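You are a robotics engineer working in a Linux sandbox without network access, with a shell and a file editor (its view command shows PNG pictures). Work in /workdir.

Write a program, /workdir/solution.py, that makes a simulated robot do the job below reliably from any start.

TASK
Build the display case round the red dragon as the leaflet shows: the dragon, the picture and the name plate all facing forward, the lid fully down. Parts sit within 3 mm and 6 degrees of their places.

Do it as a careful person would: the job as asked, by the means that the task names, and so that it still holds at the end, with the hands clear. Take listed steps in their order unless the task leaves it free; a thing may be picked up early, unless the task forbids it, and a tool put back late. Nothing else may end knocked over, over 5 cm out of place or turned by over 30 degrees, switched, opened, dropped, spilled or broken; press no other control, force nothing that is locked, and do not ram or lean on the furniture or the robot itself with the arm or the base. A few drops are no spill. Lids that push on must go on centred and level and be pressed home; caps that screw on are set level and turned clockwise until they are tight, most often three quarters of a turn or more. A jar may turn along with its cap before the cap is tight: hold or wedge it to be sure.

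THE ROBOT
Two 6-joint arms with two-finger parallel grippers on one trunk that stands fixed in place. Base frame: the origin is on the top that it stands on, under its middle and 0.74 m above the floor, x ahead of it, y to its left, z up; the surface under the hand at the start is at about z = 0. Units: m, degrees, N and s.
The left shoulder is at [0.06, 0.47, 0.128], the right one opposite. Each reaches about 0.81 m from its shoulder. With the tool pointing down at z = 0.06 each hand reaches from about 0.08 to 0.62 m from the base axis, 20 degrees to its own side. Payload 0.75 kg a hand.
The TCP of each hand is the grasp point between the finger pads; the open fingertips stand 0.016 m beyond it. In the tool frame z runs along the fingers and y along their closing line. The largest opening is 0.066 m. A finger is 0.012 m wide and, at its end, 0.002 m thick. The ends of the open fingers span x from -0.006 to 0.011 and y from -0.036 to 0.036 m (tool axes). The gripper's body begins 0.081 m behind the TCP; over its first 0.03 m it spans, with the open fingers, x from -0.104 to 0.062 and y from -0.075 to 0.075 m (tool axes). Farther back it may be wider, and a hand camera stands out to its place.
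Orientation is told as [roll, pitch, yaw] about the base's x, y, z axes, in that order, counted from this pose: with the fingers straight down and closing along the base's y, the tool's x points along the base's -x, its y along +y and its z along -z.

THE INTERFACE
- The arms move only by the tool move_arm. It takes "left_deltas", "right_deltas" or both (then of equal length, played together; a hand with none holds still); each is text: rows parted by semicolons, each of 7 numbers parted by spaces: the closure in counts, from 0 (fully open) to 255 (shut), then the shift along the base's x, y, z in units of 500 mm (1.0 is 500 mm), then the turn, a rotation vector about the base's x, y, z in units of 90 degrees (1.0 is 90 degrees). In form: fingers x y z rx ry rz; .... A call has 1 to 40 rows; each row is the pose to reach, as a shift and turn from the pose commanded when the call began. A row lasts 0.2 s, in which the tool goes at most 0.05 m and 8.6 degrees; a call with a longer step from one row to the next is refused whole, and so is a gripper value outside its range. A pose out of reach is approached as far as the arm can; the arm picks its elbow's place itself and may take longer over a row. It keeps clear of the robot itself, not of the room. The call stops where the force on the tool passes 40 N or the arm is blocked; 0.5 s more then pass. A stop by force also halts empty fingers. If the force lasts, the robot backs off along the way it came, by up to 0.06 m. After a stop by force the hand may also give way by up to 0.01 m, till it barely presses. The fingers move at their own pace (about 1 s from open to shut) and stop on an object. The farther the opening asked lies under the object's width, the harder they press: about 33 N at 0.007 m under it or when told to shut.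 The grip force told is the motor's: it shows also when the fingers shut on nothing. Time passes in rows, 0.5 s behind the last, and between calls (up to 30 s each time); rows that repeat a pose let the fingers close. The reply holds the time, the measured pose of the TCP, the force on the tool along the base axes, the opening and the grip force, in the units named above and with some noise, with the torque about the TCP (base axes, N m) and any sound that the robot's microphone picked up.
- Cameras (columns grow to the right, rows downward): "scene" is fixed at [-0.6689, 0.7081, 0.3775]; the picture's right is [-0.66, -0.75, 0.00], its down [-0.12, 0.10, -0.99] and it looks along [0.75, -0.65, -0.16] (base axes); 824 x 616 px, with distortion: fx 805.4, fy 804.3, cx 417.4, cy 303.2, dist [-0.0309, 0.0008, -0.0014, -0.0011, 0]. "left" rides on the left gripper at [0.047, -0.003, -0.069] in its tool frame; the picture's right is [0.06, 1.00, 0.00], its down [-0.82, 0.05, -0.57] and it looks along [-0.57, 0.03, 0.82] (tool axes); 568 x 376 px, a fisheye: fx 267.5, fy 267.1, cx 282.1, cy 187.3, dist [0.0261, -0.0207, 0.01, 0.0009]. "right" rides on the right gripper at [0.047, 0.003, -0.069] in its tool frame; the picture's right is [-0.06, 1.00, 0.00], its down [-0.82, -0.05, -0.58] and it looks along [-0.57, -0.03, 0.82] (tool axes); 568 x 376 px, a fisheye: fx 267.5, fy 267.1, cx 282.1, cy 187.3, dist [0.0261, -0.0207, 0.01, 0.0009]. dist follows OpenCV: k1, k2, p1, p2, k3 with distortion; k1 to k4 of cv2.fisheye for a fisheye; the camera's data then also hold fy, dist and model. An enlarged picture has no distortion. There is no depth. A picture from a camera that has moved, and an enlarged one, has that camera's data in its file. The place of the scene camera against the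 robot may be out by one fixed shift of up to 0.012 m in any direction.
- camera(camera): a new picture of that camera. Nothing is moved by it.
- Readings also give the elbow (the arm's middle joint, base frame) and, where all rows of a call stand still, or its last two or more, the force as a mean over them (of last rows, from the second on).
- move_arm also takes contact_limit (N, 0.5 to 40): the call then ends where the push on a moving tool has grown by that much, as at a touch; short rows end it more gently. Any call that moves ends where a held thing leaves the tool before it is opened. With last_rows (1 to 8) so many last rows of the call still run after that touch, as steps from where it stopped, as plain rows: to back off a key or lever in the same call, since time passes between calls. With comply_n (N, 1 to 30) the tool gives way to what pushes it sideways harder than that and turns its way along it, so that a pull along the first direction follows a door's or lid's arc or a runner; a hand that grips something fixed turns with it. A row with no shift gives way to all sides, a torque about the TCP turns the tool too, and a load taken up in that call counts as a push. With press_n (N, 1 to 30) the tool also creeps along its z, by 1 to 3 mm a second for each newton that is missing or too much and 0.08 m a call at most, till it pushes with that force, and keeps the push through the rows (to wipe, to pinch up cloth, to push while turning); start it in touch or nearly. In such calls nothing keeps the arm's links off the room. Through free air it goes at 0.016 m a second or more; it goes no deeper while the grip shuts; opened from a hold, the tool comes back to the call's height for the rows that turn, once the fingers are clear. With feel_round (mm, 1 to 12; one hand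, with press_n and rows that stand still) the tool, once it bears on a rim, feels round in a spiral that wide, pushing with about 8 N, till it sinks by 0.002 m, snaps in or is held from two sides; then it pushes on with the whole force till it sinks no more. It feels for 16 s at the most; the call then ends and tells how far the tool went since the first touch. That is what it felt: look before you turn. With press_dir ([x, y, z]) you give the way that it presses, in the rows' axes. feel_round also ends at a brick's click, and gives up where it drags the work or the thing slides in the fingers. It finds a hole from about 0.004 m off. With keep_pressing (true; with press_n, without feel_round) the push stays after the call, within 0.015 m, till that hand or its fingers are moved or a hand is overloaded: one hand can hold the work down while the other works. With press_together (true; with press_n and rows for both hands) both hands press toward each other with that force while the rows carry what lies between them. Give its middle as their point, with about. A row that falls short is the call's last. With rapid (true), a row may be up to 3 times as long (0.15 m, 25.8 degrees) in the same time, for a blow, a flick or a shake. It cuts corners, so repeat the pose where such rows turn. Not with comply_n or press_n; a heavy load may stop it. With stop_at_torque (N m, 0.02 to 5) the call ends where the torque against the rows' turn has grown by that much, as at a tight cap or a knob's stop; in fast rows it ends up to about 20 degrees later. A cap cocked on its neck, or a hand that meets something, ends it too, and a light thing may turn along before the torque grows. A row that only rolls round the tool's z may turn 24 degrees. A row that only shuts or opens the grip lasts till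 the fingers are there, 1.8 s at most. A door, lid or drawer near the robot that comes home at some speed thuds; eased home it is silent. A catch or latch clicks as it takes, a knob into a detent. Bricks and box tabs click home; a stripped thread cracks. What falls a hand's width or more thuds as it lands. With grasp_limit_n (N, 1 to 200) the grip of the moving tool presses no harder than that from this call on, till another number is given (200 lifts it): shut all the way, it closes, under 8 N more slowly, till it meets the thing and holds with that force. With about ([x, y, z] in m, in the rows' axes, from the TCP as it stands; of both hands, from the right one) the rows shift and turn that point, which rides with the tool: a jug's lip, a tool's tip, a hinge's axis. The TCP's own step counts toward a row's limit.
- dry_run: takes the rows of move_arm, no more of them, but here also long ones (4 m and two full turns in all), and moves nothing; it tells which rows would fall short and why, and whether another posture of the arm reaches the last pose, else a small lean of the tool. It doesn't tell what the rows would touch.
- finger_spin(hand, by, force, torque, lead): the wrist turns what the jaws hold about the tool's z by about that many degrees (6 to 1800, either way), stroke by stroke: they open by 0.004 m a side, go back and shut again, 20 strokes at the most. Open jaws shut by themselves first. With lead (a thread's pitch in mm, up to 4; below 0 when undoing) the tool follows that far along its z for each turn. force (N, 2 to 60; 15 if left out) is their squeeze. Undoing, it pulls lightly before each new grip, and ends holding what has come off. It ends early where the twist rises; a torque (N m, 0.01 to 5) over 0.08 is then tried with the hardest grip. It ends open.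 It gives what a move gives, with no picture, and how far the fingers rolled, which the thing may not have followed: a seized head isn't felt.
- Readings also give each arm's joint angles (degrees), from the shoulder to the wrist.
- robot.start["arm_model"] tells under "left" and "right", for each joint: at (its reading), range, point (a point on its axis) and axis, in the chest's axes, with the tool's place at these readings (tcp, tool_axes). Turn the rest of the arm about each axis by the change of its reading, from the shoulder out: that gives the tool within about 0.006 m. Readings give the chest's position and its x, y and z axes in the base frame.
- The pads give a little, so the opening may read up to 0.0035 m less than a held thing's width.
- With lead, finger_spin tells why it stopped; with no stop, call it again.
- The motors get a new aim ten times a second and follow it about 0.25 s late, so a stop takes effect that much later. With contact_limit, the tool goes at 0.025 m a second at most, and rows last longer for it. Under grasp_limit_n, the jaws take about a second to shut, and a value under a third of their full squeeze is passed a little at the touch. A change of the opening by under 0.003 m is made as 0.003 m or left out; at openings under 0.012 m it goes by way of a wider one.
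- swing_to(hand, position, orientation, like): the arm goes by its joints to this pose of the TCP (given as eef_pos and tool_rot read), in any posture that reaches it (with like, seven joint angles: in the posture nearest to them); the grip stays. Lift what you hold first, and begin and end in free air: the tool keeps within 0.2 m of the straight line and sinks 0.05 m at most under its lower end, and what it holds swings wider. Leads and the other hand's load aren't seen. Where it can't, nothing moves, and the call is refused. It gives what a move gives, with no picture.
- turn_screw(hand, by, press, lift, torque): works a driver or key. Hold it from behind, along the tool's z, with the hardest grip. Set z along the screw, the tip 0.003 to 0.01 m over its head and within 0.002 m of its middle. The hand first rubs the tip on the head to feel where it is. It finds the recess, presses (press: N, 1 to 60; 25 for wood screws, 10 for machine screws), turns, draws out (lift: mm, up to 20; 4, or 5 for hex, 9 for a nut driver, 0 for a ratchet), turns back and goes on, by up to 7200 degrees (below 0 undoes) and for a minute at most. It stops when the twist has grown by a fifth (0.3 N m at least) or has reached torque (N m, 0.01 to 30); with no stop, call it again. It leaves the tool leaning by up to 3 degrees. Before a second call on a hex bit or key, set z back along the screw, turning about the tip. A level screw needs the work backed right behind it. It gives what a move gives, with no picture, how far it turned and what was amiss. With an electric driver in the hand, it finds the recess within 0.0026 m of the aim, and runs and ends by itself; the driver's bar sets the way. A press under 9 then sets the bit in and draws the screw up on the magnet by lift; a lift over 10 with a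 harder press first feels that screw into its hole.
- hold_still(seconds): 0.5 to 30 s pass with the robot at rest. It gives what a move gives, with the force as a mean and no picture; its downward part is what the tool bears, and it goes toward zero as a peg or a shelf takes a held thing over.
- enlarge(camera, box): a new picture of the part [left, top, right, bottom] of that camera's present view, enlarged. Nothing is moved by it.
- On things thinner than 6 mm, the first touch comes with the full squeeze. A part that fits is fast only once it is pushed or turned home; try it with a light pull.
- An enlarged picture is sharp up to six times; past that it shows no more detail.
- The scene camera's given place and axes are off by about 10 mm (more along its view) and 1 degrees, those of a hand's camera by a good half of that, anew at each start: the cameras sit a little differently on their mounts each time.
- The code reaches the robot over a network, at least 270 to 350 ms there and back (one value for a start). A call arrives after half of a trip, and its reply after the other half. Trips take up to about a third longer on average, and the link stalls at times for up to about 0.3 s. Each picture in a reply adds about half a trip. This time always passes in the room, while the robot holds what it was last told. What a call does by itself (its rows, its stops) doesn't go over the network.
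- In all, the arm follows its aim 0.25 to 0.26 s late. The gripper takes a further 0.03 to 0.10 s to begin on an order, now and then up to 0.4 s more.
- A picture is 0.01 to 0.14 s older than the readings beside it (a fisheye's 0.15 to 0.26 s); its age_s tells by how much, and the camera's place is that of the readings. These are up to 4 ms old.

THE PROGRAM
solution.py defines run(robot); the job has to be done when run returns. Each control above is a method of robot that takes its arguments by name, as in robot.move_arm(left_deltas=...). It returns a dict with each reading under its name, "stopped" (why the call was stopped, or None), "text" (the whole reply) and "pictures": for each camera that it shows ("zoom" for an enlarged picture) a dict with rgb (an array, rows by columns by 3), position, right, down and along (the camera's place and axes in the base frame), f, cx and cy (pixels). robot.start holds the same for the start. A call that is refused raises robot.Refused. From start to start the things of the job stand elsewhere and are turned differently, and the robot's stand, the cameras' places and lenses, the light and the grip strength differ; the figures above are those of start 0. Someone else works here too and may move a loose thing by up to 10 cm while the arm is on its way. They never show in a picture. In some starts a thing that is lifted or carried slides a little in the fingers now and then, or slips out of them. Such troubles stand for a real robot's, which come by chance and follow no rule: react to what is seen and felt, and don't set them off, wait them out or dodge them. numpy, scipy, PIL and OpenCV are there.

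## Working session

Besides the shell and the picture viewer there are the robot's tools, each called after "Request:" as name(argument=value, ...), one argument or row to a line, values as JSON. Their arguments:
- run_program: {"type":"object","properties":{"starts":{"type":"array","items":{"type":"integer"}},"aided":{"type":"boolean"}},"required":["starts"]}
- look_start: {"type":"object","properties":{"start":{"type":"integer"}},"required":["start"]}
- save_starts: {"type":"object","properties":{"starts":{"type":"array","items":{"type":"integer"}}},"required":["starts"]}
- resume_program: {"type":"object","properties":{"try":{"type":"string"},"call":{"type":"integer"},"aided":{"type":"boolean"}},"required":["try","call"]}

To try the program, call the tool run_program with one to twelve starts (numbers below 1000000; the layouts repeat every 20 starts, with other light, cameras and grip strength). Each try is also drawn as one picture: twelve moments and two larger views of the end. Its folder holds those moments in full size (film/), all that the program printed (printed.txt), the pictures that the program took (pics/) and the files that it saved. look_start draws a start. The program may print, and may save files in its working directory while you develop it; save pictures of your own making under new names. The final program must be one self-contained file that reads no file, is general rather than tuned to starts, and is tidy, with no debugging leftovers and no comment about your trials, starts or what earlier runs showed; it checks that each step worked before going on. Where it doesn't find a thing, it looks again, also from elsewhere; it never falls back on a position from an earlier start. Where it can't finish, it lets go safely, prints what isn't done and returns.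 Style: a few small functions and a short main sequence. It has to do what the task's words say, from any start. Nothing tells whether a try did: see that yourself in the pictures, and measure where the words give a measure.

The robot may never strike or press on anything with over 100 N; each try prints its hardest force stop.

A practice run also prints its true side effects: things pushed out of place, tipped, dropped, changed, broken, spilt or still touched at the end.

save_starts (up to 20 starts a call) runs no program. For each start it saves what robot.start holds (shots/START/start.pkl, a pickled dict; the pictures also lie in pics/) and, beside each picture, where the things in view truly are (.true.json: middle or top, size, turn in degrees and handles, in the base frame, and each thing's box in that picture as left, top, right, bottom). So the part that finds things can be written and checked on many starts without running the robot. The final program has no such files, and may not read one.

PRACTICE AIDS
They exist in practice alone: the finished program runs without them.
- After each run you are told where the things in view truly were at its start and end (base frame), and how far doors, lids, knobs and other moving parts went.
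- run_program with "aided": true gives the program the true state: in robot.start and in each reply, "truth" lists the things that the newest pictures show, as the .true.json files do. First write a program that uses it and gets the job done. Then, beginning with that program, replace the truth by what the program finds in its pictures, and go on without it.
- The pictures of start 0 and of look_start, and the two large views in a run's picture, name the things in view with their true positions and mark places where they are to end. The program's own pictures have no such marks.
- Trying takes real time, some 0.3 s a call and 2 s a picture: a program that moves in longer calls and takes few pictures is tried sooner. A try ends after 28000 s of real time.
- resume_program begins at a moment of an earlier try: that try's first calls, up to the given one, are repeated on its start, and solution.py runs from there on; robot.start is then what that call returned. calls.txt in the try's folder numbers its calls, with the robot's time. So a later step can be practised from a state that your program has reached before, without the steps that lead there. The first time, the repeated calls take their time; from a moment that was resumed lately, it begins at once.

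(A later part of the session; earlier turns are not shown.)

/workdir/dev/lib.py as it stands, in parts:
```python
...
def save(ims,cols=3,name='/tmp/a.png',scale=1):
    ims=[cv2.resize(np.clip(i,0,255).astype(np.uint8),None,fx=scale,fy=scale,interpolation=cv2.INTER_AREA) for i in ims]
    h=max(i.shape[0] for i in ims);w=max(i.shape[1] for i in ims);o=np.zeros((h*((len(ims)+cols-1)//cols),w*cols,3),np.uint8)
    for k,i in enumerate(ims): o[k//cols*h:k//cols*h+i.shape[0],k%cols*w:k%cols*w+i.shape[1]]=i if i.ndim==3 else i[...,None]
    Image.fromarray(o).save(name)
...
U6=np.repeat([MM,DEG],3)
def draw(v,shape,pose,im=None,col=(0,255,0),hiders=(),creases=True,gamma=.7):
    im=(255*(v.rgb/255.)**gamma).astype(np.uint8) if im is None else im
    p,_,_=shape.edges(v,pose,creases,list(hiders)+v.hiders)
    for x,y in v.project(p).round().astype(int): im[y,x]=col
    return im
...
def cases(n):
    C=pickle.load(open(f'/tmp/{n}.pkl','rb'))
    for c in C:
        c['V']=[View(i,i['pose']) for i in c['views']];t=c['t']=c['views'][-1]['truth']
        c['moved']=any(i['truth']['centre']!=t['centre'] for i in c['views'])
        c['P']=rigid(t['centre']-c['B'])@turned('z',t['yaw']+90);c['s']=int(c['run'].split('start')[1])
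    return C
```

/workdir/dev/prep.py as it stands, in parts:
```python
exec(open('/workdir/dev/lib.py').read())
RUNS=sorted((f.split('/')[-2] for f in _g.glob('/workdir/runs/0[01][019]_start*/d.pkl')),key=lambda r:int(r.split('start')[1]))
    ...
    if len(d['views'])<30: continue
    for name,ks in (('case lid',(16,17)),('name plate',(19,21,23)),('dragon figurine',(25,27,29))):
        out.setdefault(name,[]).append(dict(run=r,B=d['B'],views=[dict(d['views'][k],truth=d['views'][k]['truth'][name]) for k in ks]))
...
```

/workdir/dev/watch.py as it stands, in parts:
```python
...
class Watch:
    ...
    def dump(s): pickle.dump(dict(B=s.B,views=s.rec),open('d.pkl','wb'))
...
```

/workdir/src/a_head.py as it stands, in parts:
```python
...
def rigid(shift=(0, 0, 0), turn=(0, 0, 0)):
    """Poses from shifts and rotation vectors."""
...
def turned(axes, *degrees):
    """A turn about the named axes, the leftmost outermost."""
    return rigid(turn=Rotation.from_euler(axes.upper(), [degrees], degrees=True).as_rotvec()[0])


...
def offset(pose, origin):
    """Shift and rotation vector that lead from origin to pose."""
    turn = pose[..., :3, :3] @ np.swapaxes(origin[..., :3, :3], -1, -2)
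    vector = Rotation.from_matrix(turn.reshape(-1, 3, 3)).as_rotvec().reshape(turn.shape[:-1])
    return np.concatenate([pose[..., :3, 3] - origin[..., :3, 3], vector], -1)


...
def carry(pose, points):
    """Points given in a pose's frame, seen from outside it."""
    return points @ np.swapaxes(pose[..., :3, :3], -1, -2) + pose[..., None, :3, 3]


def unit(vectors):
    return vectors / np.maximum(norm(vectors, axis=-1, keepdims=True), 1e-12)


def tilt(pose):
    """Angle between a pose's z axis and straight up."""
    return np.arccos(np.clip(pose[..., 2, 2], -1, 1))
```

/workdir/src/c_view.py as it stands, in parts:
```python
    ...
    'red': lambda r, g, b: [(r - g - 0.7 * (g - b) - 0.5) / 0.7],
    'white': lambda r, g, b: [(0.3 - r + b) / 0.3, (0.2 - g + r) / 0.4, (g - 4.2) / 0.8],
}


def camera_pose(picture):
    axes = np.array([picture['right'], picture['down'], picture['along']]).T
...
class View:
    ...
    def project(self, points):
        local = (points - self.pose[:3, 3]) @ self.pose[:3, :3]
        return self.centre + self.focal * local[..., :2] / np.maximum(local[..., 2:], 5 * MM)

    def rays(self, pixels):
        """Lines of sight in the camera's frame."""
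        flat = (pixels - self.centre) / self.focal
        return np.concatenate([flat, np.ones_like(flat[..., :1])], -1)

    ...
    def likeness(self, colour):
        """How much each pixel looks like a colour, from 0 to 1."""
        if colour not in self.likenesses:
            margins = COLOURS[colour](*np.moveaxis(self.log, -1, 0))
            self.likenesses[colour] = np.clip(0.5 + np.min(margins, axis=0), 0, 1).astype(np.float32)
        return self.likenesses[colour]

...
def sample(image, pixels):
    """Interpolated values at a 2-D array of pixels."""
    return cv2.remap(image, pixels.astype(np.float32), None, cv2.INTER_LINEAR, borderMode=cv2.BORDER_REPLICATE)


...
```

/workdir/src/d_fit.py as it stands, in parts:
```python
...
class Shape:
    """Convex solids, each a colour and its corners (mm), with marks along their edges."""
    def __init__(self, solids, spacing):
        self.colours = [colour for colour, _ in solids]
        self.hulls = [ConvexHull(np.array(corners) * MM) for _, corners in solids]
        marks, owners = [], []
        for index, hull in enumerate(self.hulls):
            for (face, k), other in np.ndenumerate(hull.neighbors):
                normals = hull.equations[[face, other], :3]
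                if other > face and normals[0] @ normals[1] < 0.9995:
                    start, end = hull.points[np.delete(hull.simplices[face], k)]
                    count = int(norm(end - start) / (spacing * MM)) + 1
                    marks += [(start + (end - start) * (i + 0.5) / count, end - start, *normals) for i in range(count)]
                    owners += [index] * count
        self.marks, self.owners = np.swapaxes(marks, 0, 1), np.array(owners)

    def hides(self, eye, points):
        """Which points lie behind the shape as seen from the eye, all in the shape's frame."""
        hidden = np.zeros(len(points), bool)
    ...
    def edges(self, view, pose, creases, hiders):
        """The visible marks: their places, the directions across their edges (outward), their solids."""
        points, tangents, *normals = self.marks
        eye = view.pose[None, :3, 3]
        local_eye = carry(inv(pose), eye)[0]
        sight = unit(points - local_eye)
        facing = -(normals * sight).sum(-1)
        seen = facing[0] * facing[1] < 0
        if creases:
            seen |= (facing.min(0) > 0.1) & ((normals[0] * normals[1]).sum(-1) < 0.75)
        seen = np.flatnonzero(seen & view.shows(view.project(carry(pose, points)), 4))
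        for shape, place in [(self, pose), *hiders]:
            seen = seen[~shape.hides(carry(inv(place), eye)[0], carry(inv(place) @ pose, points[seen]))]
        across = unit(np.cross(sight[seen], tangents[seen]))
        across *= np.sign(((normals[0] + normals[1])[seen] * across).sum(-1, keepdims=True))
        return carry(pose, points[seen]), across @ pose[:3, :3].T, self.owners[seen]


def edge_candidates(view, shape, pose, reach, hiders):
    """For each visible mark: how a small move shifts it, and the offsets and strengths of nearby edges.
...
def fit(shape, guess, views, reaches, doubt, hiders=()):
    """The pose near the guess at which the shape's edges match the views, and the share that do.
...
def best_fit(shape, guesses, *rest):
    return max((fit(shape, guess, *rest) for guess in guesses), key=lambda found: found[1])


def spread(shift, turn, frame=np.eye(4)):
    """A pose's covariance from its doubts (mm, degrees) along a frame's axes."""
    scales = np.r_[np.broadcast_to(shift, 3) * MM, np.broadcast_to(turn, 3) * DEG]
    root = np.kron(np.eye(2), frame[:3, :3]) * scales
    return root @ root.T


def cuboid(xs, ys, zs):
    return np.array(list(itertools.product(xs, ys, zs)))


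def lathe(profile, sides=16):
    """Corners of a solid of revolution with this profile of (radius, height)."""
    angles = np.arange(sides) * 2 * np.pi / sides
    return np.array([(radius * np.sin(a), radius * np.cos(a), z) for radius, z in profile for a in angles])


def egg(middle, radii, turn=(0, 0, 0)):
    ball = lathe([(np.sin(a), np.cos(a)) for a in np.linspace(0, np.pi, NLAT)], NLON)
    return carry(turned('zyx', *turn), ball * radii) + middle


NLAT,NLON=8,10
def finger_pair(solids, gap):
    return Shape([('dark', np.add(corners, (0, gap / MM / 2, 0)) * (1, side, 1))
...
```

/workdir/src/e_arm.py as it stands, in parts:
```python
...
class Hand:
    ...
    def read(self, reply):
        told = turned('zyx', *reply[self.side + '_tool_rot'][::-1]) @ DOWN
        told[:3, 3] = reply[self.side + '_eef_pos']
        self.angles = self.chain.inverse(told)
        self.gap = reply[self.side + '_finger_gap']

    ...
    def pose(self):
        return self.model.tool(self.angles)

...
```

View /tmp/a.png

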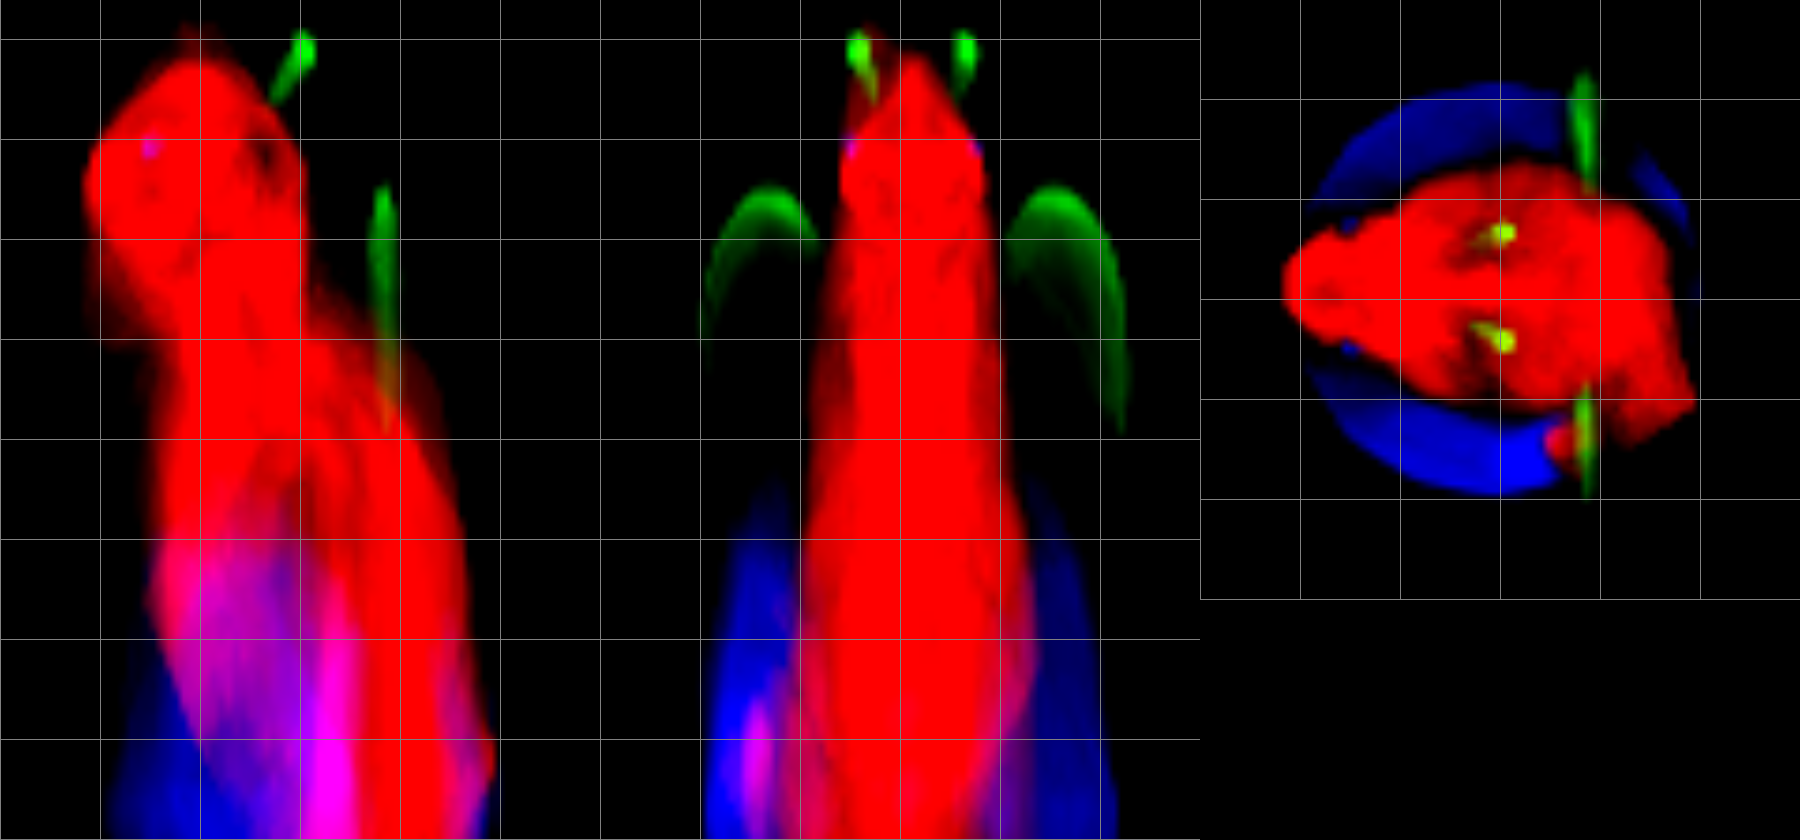

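```bash
cd /workdir && cat > dev/dragon_ba.py <<'E'
exec(open('/workdir/dev/lib.py').read())
C=[c for c in cases('figurine') if not c['moved'] and (c['t']['tilt']==0 or c['s']==5)]
NLAT,NLON=int(sys.argv[1]),int(sys.argv[2])
def ring(c,r): return lathe([(r,0)],6)+c
def solids(x):
    S=[('dark',lathe([(x[0],x[1]),(x[0],x[2]),(x[0]-x[30],0)],16)),('red',egg((x[3],0,x[4]),x[5:8])),('red',egg((x[8],0,x[9]),x[10:13])),
       ('red',np.vstack([ring((x[13],0,33),x[14]),ring((x[29],0,47),x[14]),ring((x[15],0,60),x[14])]))]
    for s in (1,-1): S+=[('white',egg(x[16:19],x[19:22],(x[22],0,x[23]))*(1,s,1)),('white',np.vstack([ring((x[24],x[25],70),1.4),ring((x[26],x[27],x[28]),1.4)])*(1,s,1))]
    return S
x=np.array([21,.8,4,1,21,15,12,17,-10,65,12,7.5,7,-4,5,-6,8,14,50,1.5,8,15,0,0,-4,3,.3,5.4,80,-7,.8])
def upright(c): return c['P']@rigid((0,.0009,-.0405))
def lying(c,S):
    G=[rigid(c['P'][:3,3])@turned('zy',a,99)@rigid((0,0,-.0405)) for a in range(0,360,30)]
    return best_fit(S,G,c['V'],(12,8,4,2),spread(10,20))[0]
S=Shape(solids(x),1.5)
for c in C: c['pose']=lying(c,S) if c['s']==5 else upright(c)
for reach in (3,2,1.2,1.2,.8,.8,.6,.6):
    so=solids(x);S=Shape(so,1.5);H=np.eye(len(x))*1.;g=np.zeros(len(x));ms=[]
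    A=np.array([[np.linalg.lstsq(np.c_[a[1]*MM,np.ones(len(a[1]))],(b[1]-a[1])*100,rcond=None)[0] for a,b in zip(so,solids(x+e*.01))] for e in np.eye(len(x))])
    for c in C:
        c['pose'],m=fit(S,c['pose'],c['V'],(reach,),spread(3,3) if c['s']==5 else spread((3,3,.001),(.001,.001,3)));ms.append(m);P=c['pose']
        for v in c['V']:
            p,ac,ow=S.edges(v,P,reach<1.3,[]);_,pl,st=edge_candidates(v,S,P,reach*MM,[])
            w=st*np.exp(-.5*(pl/(reach*MM*.45))**2);w/=w.sum(1,keepdims=True)+.2;w*=3 if c['s']==5 else 1
            J=np.einsum('ni,knij,nj->nk',np.c_[carry(inv(P),p),np.ones(len(p))],A[:,ow],ac@P[:3,:3])
            H+=J.T*w.sum(1)@J;g+=J.T@(w*pl).sum(1)/MM
    x=x+np.linalg.solve(H,g)*1.3
print(NLAT,NLON,np.mean(ms).round(3),x.round(1).tolist())
E=np.array([offset(inv(upright(c))@c['pose'],np.eye(4))/U6 for c in C if c['s']!=5]);print(E.mean(0),E.std(0))
save([draw(v,S,c['pose'])[40:-40,40:-40] for c in C if c['s'] in (5,10) for v in c['V']],3,scale=1.2)
E
rm -f /tmp/a.png; for a in "7 10" "9 10" "9 12" "8 10"; do python3 dev/dragon_ba.py $a; done
```

```text
7 10 0.641 [20.9, 0.3, 2.6, 2.1, 23.6, 16.7, 13.3, 18.7, -10.0, 65.4, 12.2, 7.7, 6.5, -5.3, 6.1, -6.4, 8.7, 14.3, 47.9, 2.3, 7.8, 16.7, -0.1, 0.1, -3.6, 3.2, 0.9, 5.4, 78.8, -5.9, 0.8]
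[-0.76 -0.03  0.   -0.    0.   -0.09] [0.26 0.23 0.   0.   0.   0.3 ]
9 10 0.681 [20.9, 0.2, 2.7, 2.1, 23.6, 16.6, 13.2, 18.6, -10.0, 65.5, 12.1, 7.7, 6.5, -5.5, 6.1, -6.3, 8.7, 14.3, 47.9, 2.3, 7.8, 16.6, -0.0, 0.1, -3.6, 3.2, 0.9, 5.4, 78.8, -5.9, 0.8]
[-0.72 -0.03  0.   -0.    0.   -0.09] [0.26 0.23 0.   0.   0.   0.3 ]
9 12 0.653 [20.9, 0.1, 2.7, 2.1, 23.6, 16.3, 13.1, 18.6, -10.0, 65.5, 11.9, 7.6, 6.5, -5.5, 6.1, -6.3, 8.7, 14.3, 47.8, 2.2, 7.8, 16.5, -0.1, 0.1, -3.6, 3.2, 1.0, 5.4, 78.8, -5.9, 0.8]
[-0.77 -0.03  0.   -0.    0.   -0.09] [0.27 0.23 0.   0.   0.   0.3 ]
8 10 0.659 [20.9, 0.2, 2.7, 2.1, 23.5, 16.7, 13.3, 18.6, -10.0, 65.5, 12.2, 7.7, 6.5, -5.3, 6.1, -6.5, 8.7, 14.3, 47.9, 2.3, 7.8, 16.6, -0.0, 0.1, -3.6, 3.2, 0.9, 5.4, 78.8, -5.9, 0.8]
[-0.75 -0.02  0.   -0.    0.   -0.08] [0.26 0.24 0.   0.   0.   0.3 ]
```

View /tmp/a.png

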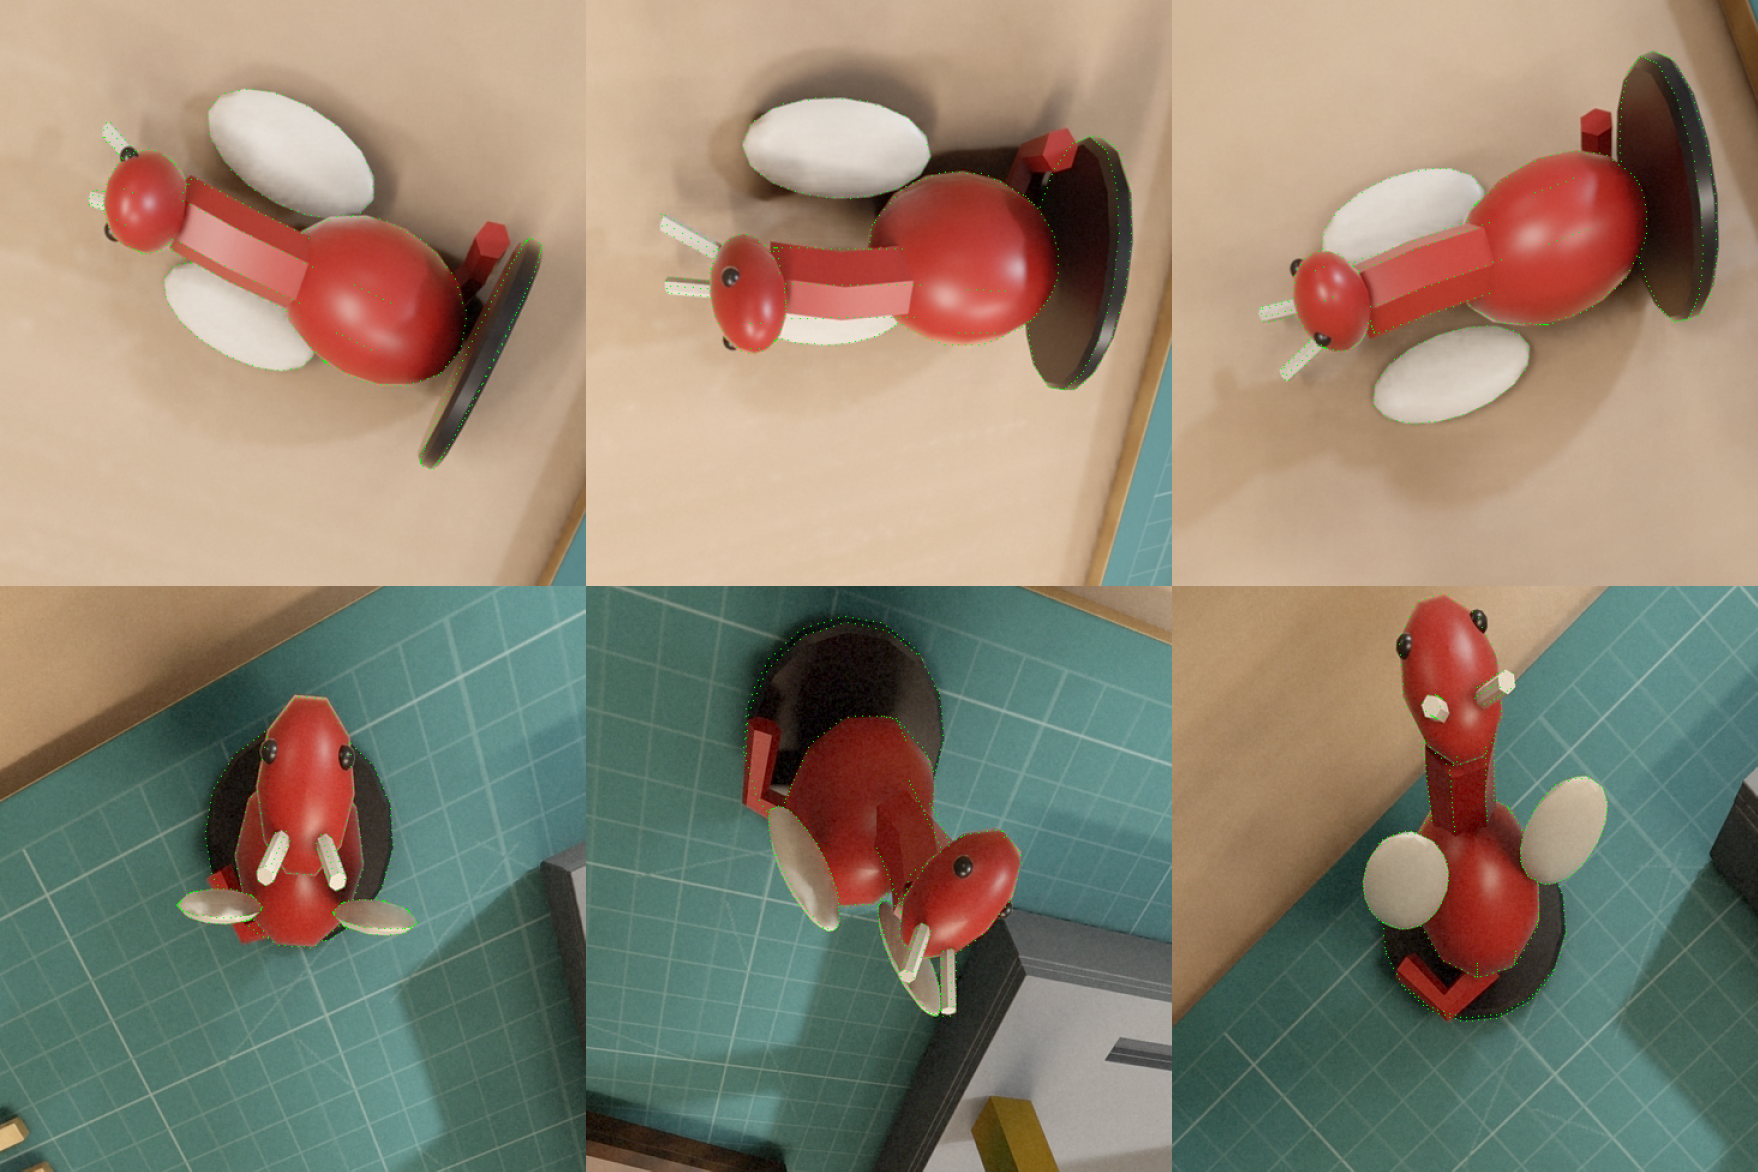

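```bash
cd /workdir && sed 's/(x\[0\]-x\[30\],0)\],16)/(x[0]-x[30],0)],14)/' dev/dragon_ba.py > /tmp/d14.py && python3 /tmp/d14.py 9 10 | cut -c1-80;  cat > dev/lid_ba.py <<'E'
exec(open('/workdir/dev/lib.py').read())
C=[c for c in cases('lid')]
sq=lambda h,z:cuboid((-h,h),(-h,h),(z,))
def solids(x): return [('dark',np.vstack([sq(x[0],0),sq(x[0],x[1]),sq(x[2],x[3])])),('dark',lathe([(x[4],x[3]+2),(x[4],x[5]),(x[6],x[7])],16))]
x=np.array([62,15,59.5,17.5,9,31,7.5,33.])
for c in C: c['pose']=c['P'].copy();c['pose'][2,3]=.008
for reach in (1.29,)*6+(.8,.6,.6):
    so=solids(x);S=Shape(so,2);H=np.eye(len(x))*1.;g=np.zeros(len(x));ms=[]
    A=np.array([[np.linalg.lstsq(np.c_[a[1]*MM,np.ones(len(a[1]))],(b[1]-a[1])*100,rcond=None)[0] for a,b in zip(so,solids(x+e*.01))] for e in np.eye(len(x))])
    for c in C:
        c['pose'],m=fit(S,c['pose'],c['V'],(reach,),spread((.1,.1,.001),(.001,.001,1)));ms.append(m);P=c['pose']
        for v in c['V']:
            p,ac,ow=S.edges(v,P,reach<1.3,[]);_,pl,st=edge_candidates(v,S,P,reach*MM,[])
            w=st*np.exp(-.5*(pl/(reach*MM*.6))**2);w/=w.sum(1,keepdims=True)+.2
            J=np.einsum('ni,knij,nj->nk',np.c_[carry(inv(P),p),np.ones(len(p))],A[:,ow],ac@P[:3,:3])
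            H+=J.T*w.sum(1)@J;g+=J.T@(w*pl).sum(1)/MM
    x=x+np.linalg.solve(H,g)*1.3
    print(np.mean(ms).round(3),x.round(1).tolist())
E=np.array([offset(c['pose'],c['P'])/U6 for c in C]);print(E.mean(0),E.std(0))
z=Image.open('runs/003_start6/pics/005_zoom.png').crop((90,250,480,560)).resize((714,568),Image.LANCZOS)
save([draw(v,S,c['pose']) for c in C if c['s'] in (10,) for v in c['V']]+[255*(np.asarray(z)[:,:568]/255)**.5],3,scale=1.15)
E
rm -f /tmp/a.png; python3 dev/lid_ba.py
```

```text
9 10 0.652 [21.0, 0.1, 2.7, 2.0, 23.6, 16.6, 13.2, 18.6, -10.2, 65.6, 12.1, 7.7,
[-0.6  -0.03 -0.   -0.    0.   -0.09] [0.26 0.23 0.   0.   0.   0.3 ]
0.385 [61.9, 13.9, 59.4, 17.2, 9.9, 30.8, 7.9, 33.9]
0.448 [61.9, 12.2, 59.5, 16.8, 10.6, 28.5, 8.2, 34.3]
0.524 [62.0, 10.6, 59.5, 16.6, 11.1, 29.3, 8.4, 32.0]
0.558 [62.1, 10.6, 59.6, 15.2, 11.2, 34.8, 8.4, 28.7]
0.589 [62.1, 12.5, 59.5, 13.6, 10.6, 33.0, 8.2, 30.7]
0.679 [61.9, 11.5, 59.4, 13.5, 10.5, 31.6, 8.1, 29.7]
0.499 [62.0, 11.6, 59.5, 14.3, 11.0, 30.0, 8.3, 28.6]
0.542 [61.8, 13.0, 59.4, 13.9, 11.0, 30.1, 8.3, 29.1]
0.563 [61.9, 11.5, 59.5, 13.7, 11.0, 30.6, 8.3, 29.7]
[ -0.02  -0.05 -17.    -0.     0.    -0.11] [0.04 0.07 0.   0.   0.   0.24]
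```

View /tmp/a.png

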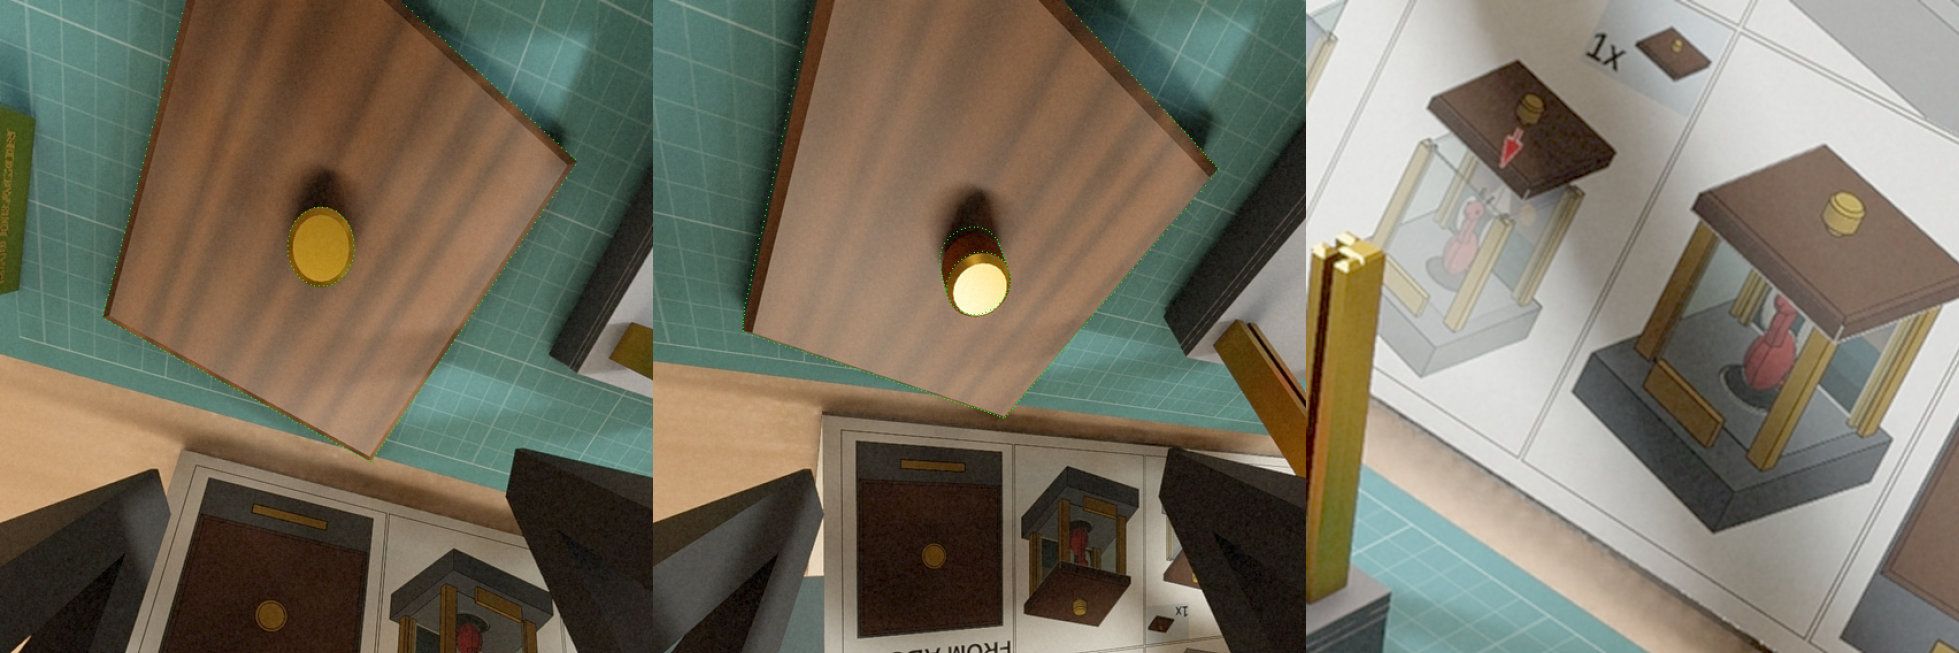

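```bash
cd /workdir && cat > /tmp/t.py <<'E'
exec(open('/workdir/dev/lib.py').read())
C=cases('lid')
R=np.arange(-6,4,.1);Z=np.arange(-2,38,.2);acc=np.zeros((2,len(Z),len(R)))
for c in C:
    P=c['P'].copy();P[2,3]=.008
    for v in c['V']:
        b=cv2.GaussianBlur(v.rgb,(0,0),.7);g=np.sqrt((np.gradient(b,axis=0)**2+np.gradient(b,axis=1)**2).sum(-1))/(b.mean(-1)+20);g=np.minimum(g,.3)
        for k,(base,dirs) in enumerate(((62,[(1,t) for t in np.linspace(-.9,.9,8)]),(11,[(np.cos(a),np.sin(a)) for a in np.linspace(0,1.57,8)]))):
            if c['t']['yaw']!=-90 and k==0: continue
            for q in range(4):
                for d in dirs:
                    r,z=np.meshgrid(R+base,Z);p=np.stack([r*d[0],r*d[1],z],-1)*MM
                    acc[k]+=sample(g,v.project(carry(P@turned('z',90*q),p)))
ims=[]
for a in acc:
    m=cv2.resize((a/a.max())[::-1]*255,None,fx=2,fy=4);m[60::100]+=60;m[:,::20]+=25;ims.append(m)
z=Image.open('runs/003_start6/pics/009_zoom.png').crop((280,180,580,560)).resize((630,800),Image.LANCZOS)
save([np.hstack(ims),255*(np.asarray(z)/255)**.45],2)
for a,b in zip(acc,(62,11)):
    pk=np.argwhere((a==ndimage.maximum_filter(a,9))&(a>.35*a.max()));print([(round(R[j]+b,1),round(Z[i],1),round(a[i,j]/a.max(),2)) for i,j in pk])
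E
rm -f /tmp/a.png; python3 /tmp/t.py | sed 's/np.float64//g'
```

```text
[((64.6), (-1.8), (0.5)), ((63.5), (1.4), (0.48)), ((64.5), (4.0), (0.63)), ((63.7), (6.4), (0.62)), ((61.6), (7.2), (0.61)), ((65.5), (7.6), (0.47)), ((62.0), (12.0), (1.0)), ((59.0), (15.4), (0.98)), ((59.5), (19.2), (0.8)), ((65.9), (20.0), (0.36)), ((57.3), (20.8), (0.59)), ((63.1), (22.8), (0.41)), ((62.3), (23.8), (0.41)), ((60.3), (26.0), (0.38)), ((59.5), (26.8), (0.42)), ((63.6), (28.0), (0.36)), ((64.4), (28.0), (0.35)), ((63.8), (29.2), (0.35)), ((56.0), (30.4), (0.59)), ((61.8), (37.8), (0.35))]
[((11.7), (3.8), (0.48)), ((11.4), (10.2), (0.5)), ((9.5), (12.6), (0.42)), ((11.4), (18.2), (0.52)), ((11.4), (21.4), (0.64)), ((9.3), (27.8), (0.62)), ((11.0), (30.6), (0.95)), ((9.0), (33.2), (1.0)), ((10.6), (35.8), (0.63))]
```

View /tmp/a.png

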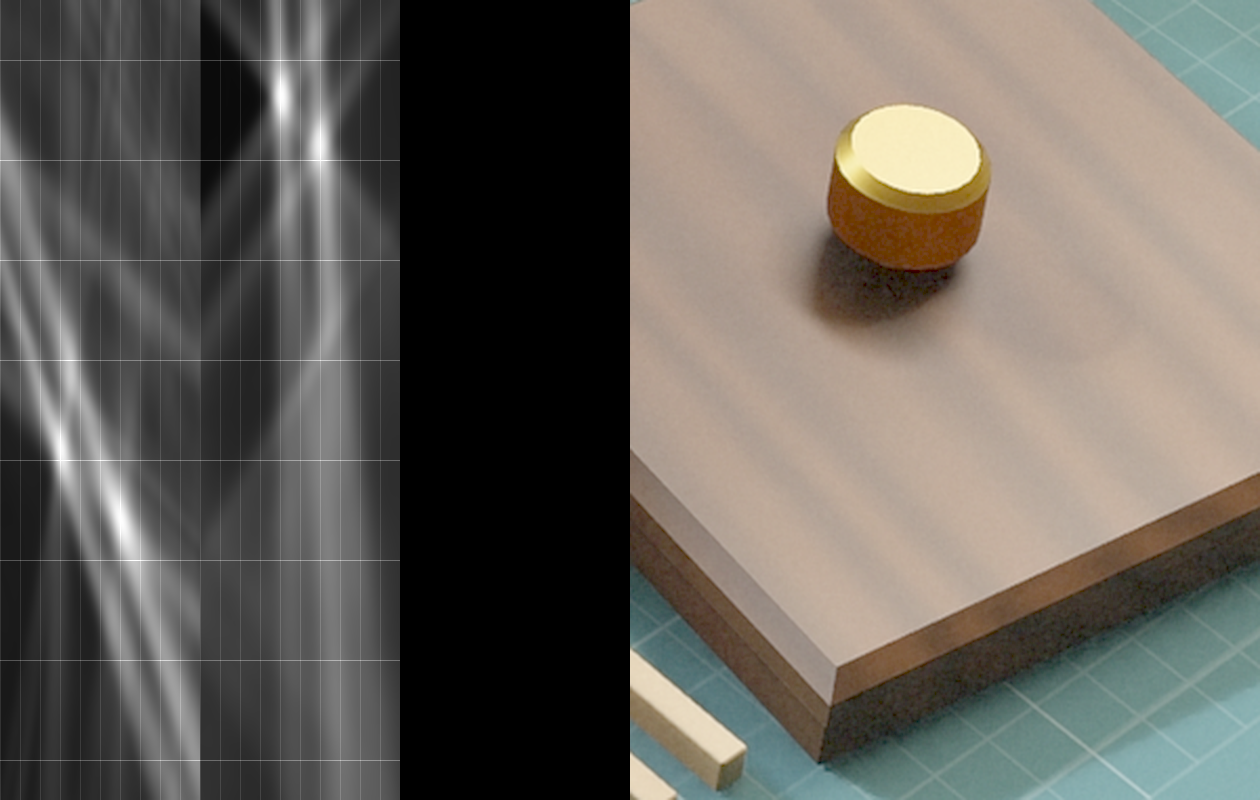

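```bash
cd /workdir && cat > /tmp/t.py <<'E'
exec(open('/workdir/dev/lib.py').read())
C=cases('plate');ims=[]
for c in C[:18]:
    for k in (0,1):
        v=c['V'][k];r,g,b=np.moveaxis(v.log,-1,0)
        im=(255*(v.rgb/255)**.8).astype(np.uint8)[64:-64,64:-64].copy();cv2.putText(im,str(c['s']),(5,40),0,1.3,(255,0,255),3)
        ims+=[im,np.clip((g-b-.8*np.maximum(r-g,0))*255/.6,0,255)[64:-64,64:-64]]
save(ims,12,scale=.36)
E
rm -f /tmp/a.png; python3 /tmp/t.py
```

```text
(no output)
```

View /tmp/a.png

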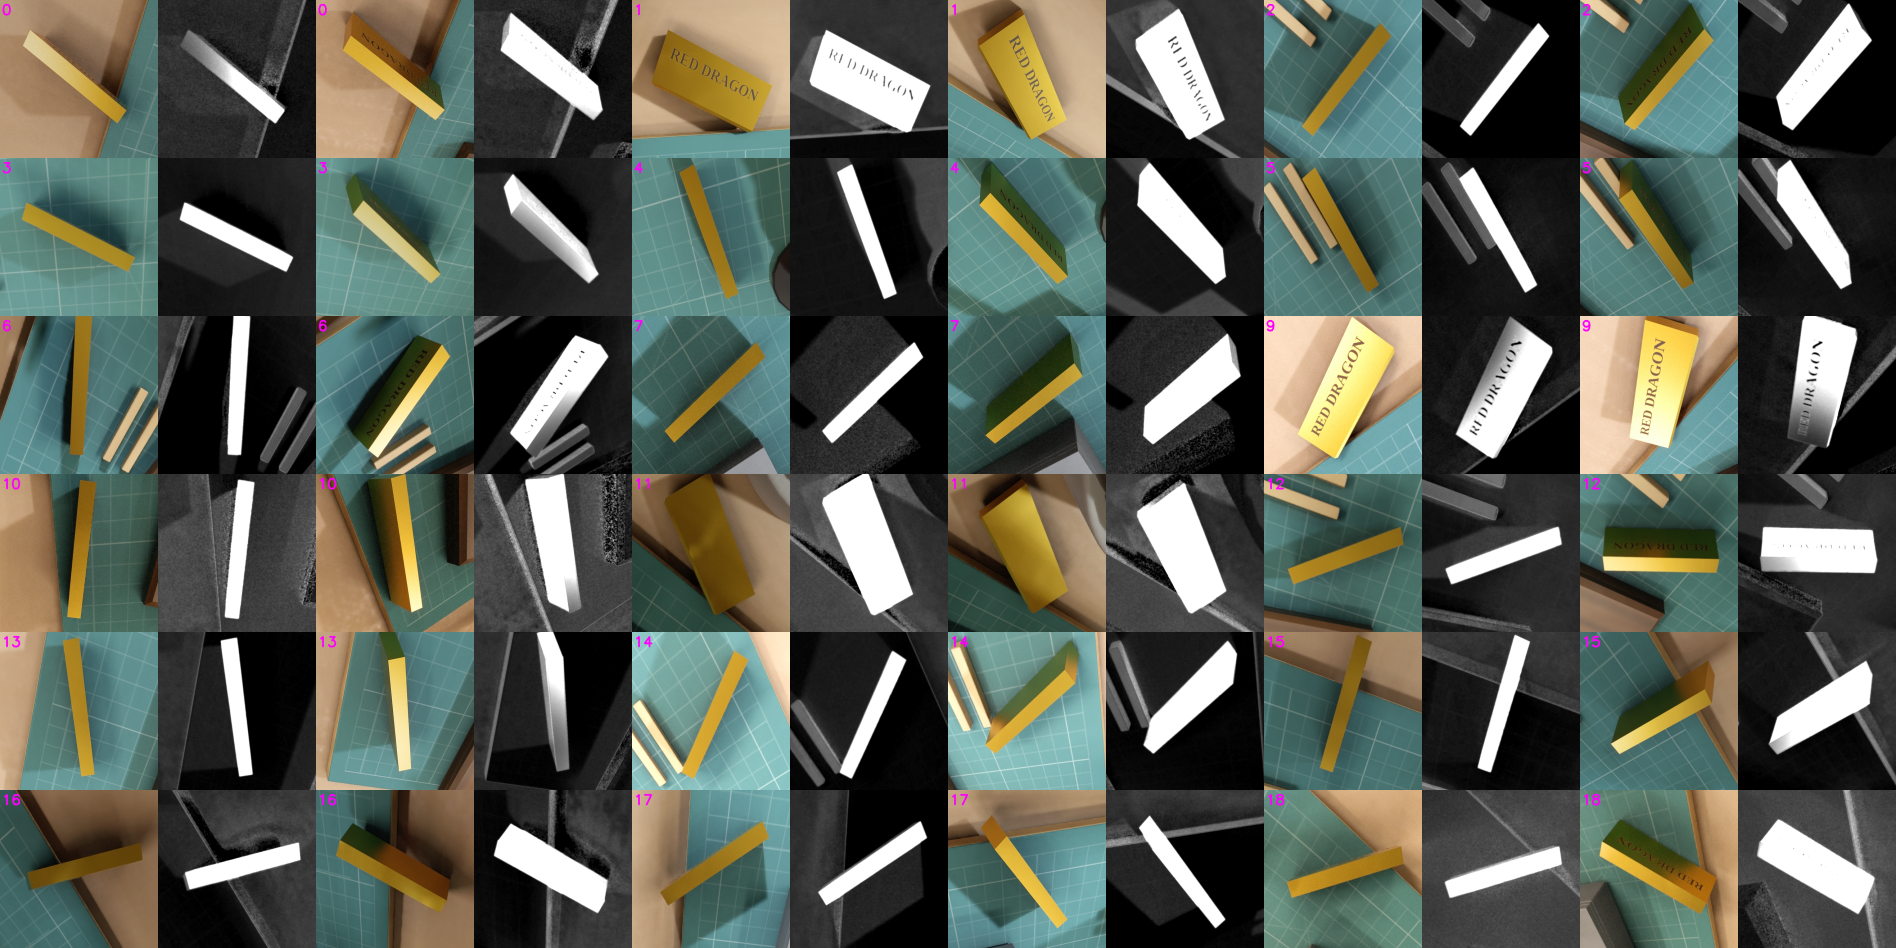

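```bash
cd /workdir && python3 - <<'E'
p='/workdir/src/c_view.py';s=open(p).read()
s=s.replace('''(g - 4.2) / 0.8],
''','''(g - 4.2) / 0.8],
    'brass': lambda r, g, b: [(g - b - 0.8 * np.maximum(r - g, 0) - 0.48) / 0.6],
    'wood': lambda r, g, b: [(r - g - 0.03) / 0.4, (0.9 - r + g) / 0.3, (g - 2.8) / 0.5],
    'clear': lambda r, g, b: [(g - r) * 4],
''')
s=s.replace("np.clip(0.5 + np.min(margins, axis=0), 0, 1).astype(np.float32)","np.clip(0.5 + np.min(margins, axis=0), *((-9, 9) if colour == 'clear' else (0, 1)))")
open(p,'w').write(s)
p='/workdir/src/d_fit.py';s=open(p).read()
s=s.replace('NLAT,NLON=8,10\n','')
s=s.replace('''def egg(middle, radii, turn=(0, 0, 0)):
    ball = lathe([(np.sin(a), np.cos(a)) for a in np.linspace(0, np.pi, NLAT)], NLON)
    return carry(turned('zyx', *turn), ball * radii) + middle
''','''def egg(middle, radii):
    return lathe([(np.sin(a), np.cos(a)) for a in np.linspace(0, np.pi, 9)], 10) * radii + middle
''')
s=s.replace('''        self.marks, self.owners = np.swapaxes(marks, 0, 1), np.array(owners)
''','''        self.marks, self.owners = np.swapaxes(marks, 0, 1), np.array(owners)
        faceted = np.array([len(hull.vertices) < 70 for hull in self.hulls])[owners]
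        self.creases = faceted & ((self.marks[2] * self.marks[3]).sum(-1) < 0.75)
''').replace("((normals[0] * normals[1]).sum(-1) < 0.75)\n        seen =","self.creases\n        seen =")
open(p,'w').write(s)
E
cat > /tmp/shapes.py <<'E'
DRAGON=Shape([('dark', lathe([(20.2, 0), (20.9, 0.7), (20.9, 3.2)])), ('red', egg((2.1, 0, 24.1), (16.6, 13.2, 18.6))),
  ('red', egg((-10, 0, 66), (12.1, 7.7, 6.5))), ('red', lathe([(6.1, 33), (6.1, 60.5)], 6) - (5.9, 0, 0))]
  + [('white', solid * (1, side, 1)) for side in (1, -1) for solid in (egg((8.7, 14.3, 48.4), (2.3, 7.8, 16.6)),
     np.vstack([lathe([(1.4, 0)], 6) + end for end in ((-3.6, 3.2, 70.5), (0.9, 5.4, 79.6))]))],1.5)
PLATE=Shape([('brass',cuboid((-3.5,3.5),(-28,28),(0,24)))],1.2)
LID=Shape([('wood',np.vstack([cuboid((-h,h),(-h,h),(z,)) for h,z in ((62,0),(62,12),(59,15))])),('brass',lathe([(11,21),(11,31),(9,33)]))],2.5)
PANE=Shape([('clear',cuboid((-1.5,1.5),(-47.5,47.5),(0,99)))],1)
E
cat > /tmp/t.py <<'E'
exec(open('/workdir/dev/lib.py').read());exec(open('/tmp/shapes.py').read())
def blob_middle(views,colour):
    A=np.zeros((3,3));b=np.zeros(3)
    for v in views:
        m=cv2.morphologyEx((v.likeness(colour)>.5).astype(np.uint8),cv2.MORPH_OPEN,np.ones((7,7)))
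        n,l,st,c=cv2.connectedComponentsWithStats(m)
        k=1+np.argmax(st[1:,4]*np.exp(-(norm(c[1:]-v.project(spot),axis=1)/100)**2))
        r=unit(v.rays(c[k])@v.pose[:3,:3].T);Pm=np.eye(3)-np.outer(r,r);A+=Pm;b+=Pm@v.pose[:3,3]
    return np.linalg.solve(A,b)
for n,S,col,mid,cen,rests,yaws in (('figurine',DRAGON,'red',(-1.5,0,35),(.72,-.9,40.5),[np.eye(4)]+[turned('yz',97,a) for a in (0,90,180,270)],range(0,360,30)),
    ('plate',PLATE,'brass',(0,0,12),(0,0,12),[np.eye(4),turned('y',90),turned('y',45),turned('y',-45)],range(0,180,20)),('lid',LID,'brass',(0,0,31),(0,0,16.5),[np.eye(4)],range(0,90,15))):
  for c in cases(n):
    if c['moved']: continue
    t0=time.time();spot=c['P'][:3,3];V=c['V'][:2];m=blob_middle(V,col)
    G=[rigid(m)@turned('z',a)@r@rigid(-np.array(mid)*MM) for r in rests for a in yaws]
    F=sorted((fit(S,g,V,(10,5),spread(10,15)) for g in G),key=lambda f:-f[1])
    F=sorted((fit(S,g,V,(5,3,2,1.2,.7,.5),spread(10,15)) for g,_ in F[:6]),key=lambda f:-f[1])
    P,mt=F[0];other=[round(f[1],2) for f in F if norm(carry(f[0],np.array([cen])*MM)-carry(P,np.array([cen])*MM))>1*MM][:1]
    print(n[:3],c['s'],round(mt,2),np.array(other),(carry(P,np.array([cen])*MM)[0]-spot)/MM,round((np.arctan2(P[1,1],P[0,1])/DEG-180-c['t']['yaw']+45)%(360 if n=='figurine' else 90)-45,1),round(tilt(P)/DEG,1),c['t']['tilt'],round(time.time()-t0,1))
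    pickle.dump(P,open(f'/tmp/P_{n}_{c["s"]}.pkl','wb'))
E
python3 /tmp/t.py
```

```text
fig 0 0.74 [0.26] [ 0.05  0.25 -0.38] -0.5 0.1 0 1.2
fig 2 0.69 [0.23] [ 0.33 -0.49 -0.48] 0.2 16.8 17 1.2
fig 3 0.66 [0.2] [-0.02 -0.07 -0.38] 0.4 0.1 0 1.2
fig 4 0.76 [0.26] [-0.13 -0.49 -0.39] 0.3 0.2 0 1.2
fig 5 0.63 [0.27] [ 0.5  -0.32 -0.21] 0.3 98.9 99 1.2
fig 6 0.7 [0.26] [0.62 0.72 0.38] 0.2 13.1 13 1.1
fig 7 0.62 [0.27] [ 0.27 -0.38 -0.34] 0.0 0.1 0 1.1
fig 9 0.74 [0.26] [ 0.23  0.23 -0.36] 0.3 0.0 0 1.1
fig 10 0.73 [0.25] [ 0.42 -0.16 -0.49] 0.2 0.1 0 1.1
fig 11 0.69 [0.25] [ 0.34 -0.17 -0.48] -0.2 0.1 0 1.1
fig 12 0.72 [0.19] [ 0.09  0.29 -0.49] -0.4 0.1 0 1.1
fig 13 0.63 [0.24] [-0.04  0.36 -0.2 ] -0.4 0.1 0 1.1
fig 14 0.67 [0.23] [-0.4  -0.05 -0.65] 0.1 0.0 0 1.1
fig 15 0.71 [0.22] [-0.05  0.13 -0.19] 0.1 0.1 0 1.1
fig 16 0.65 [0.19] [-0.08  0.39 -0.35] -0.3 0.2 0 1.2
fig 17 0.74 [0.25] [-0.01  0.18 -0.33] -0.3 0.0 0 1.2
fig 18 0.73 [0.23] [ 0.12  0.29 -0.46] -0.3 0.1 0 1.1
fig 19 0.69 [0.24] [-0.14  0.08 -0.42] -0.1 13.9 14 1.1
pla 0 0.8 [0.35] [0.44 0.16 0.07] 0.3 10.4 10 0.2
pla 1 0.76 [] [ 0.45 -0.12 -0.62] 0.1 99.7 102 0.2
pla 2 0.93 [] [ 0.19  0.4  -0.04] 0.1 1.5 0 0.2
pla 3 0.7 [0.69] [ 0.89  0.49 -0.71] 0.4 2.0 0 0.2
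pla 4 0.95 [0.28] [0.13 0.15 0.37] 0.1 0.3 0 0.2
pla 5 0.88 [] [0.22 0.18 0.01] -0.4 0.8 0 0.2
pla 6 0.92 [] [0.43 0.13 0.19] 0.3 1.6 0 0.2
pla 7 0.8 [] [ 0.21  0.59 -0.18] -0.1 1.8 0 0.2
pla 9 0.83 [0.33] [ 0.44  0.31 -0.13] 0.4 82.2 100 0.2
pla 10 0.9 [] [ 0.25  0.29 -0.16] -0.1 1.3 0 0.2
pla 11 0.78 [] [-0.17 -0.09  0.04] -0.2 80.8 100 0.2
pla 12 0.81 [] [ 0.52  0.31 -0.08] 0.2 2.0 0 0.2
pla 13 0.89 [0.62] [0.11 0.07 0.13] 0.4 0.2 0 0.2
pla 14 0.87 [] [ 0.09  0.35 -0.11] -0.1 1.0 0 0.2
pla 15 0.9 [0.32] [0.21 0.24 0.06] 0.0 1.2 0 0.2
pla 16 0.74 [] [-0.54  0.01  0.28] -0.1 15.1 15 0.2
pla 17 0.77 [0.75] [-0.37 -1.18  3.15] -0.5 6.4 0 0.2
pla 18 0.7 [0.42] [ 0.55  0.74 -0.28] -0.3 2.8 0 0.2
pla 19 0.89 [] [-0.16  0.02  0.49] -0.0 1.2 0 0.2
lid 0 0.78 [] [ 0.08 -0.   -0.55] -0.0 0.0 0 0.1
lid 1 0.76 [] [ 0.06 -0.06 -0.47] -0.0 0.1 0 0.1
lid 2 0.76 [] [ 0.07  0.01 -0.52] 0.0 0.0 0 0.1
lid 3 0.79 [0.11] [ 0.06 -0.01 -0.48] 0.0 0.1 0 0.1
lid 4 0.71 [] [ 0.08 -0.05 -0.46] -0.5 0.1 0 0.1
lid 5 0.75 [] [ 0.06 -0.03 -0.51] 0.0 0.1 0 0.1
lid 6 0.77 [0.13] [ 0.06 -0.04 -0.46] 0.3 0.1 0 0.1
lid 7 0.73 [0.16] [ 0.03 -0.06 -0.22] 0.3 0.0 0 0.1
lid 9 0.88 [] [ 0.05 -0.02 -0.42] -0.2 0.0 0 0.1
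lid 10 0.79 [0.15] [ 0.08  0.01 -0.51] -0.3 0.0 0 0.1
lid 11 0.73 [] [ 0.09 -0.02 -0.46] -0.0 0.1 0 0.1
lid 12 0.76 [0.1] [ 0.06 -0.1  -0.48] -0.4 0.1 0 0.1
lid 13 0.76 [0.18] [ 0.09 -0.08 -0.43] -0.2 0.1 0 0.1
lid 14 0.71 [0.16] [ 0.04  0.02 -0.47] -0.0 0.0 0 0.1
lid 15 0.79 [0.11] [ 0.05 -0.05 -0.44] -0.5 0.1 0 0.1
lid 16 0.76 [0.13] [ 0.04 -0.09 -0.46] -0.4 0.0 0 0.1
lid 17 0.81 [] [ 0.04 -0.   -0.48] 0.2 0.1 0 0.1
lid 18 0.73 [0.14] [ 0.04  0.03 -0.54] -0.5 0.1 0 0.1
lid 19 0.81 [0.14] [ 0.07 -0.05 -0.47] 0.0 0.1 0 0.1
```

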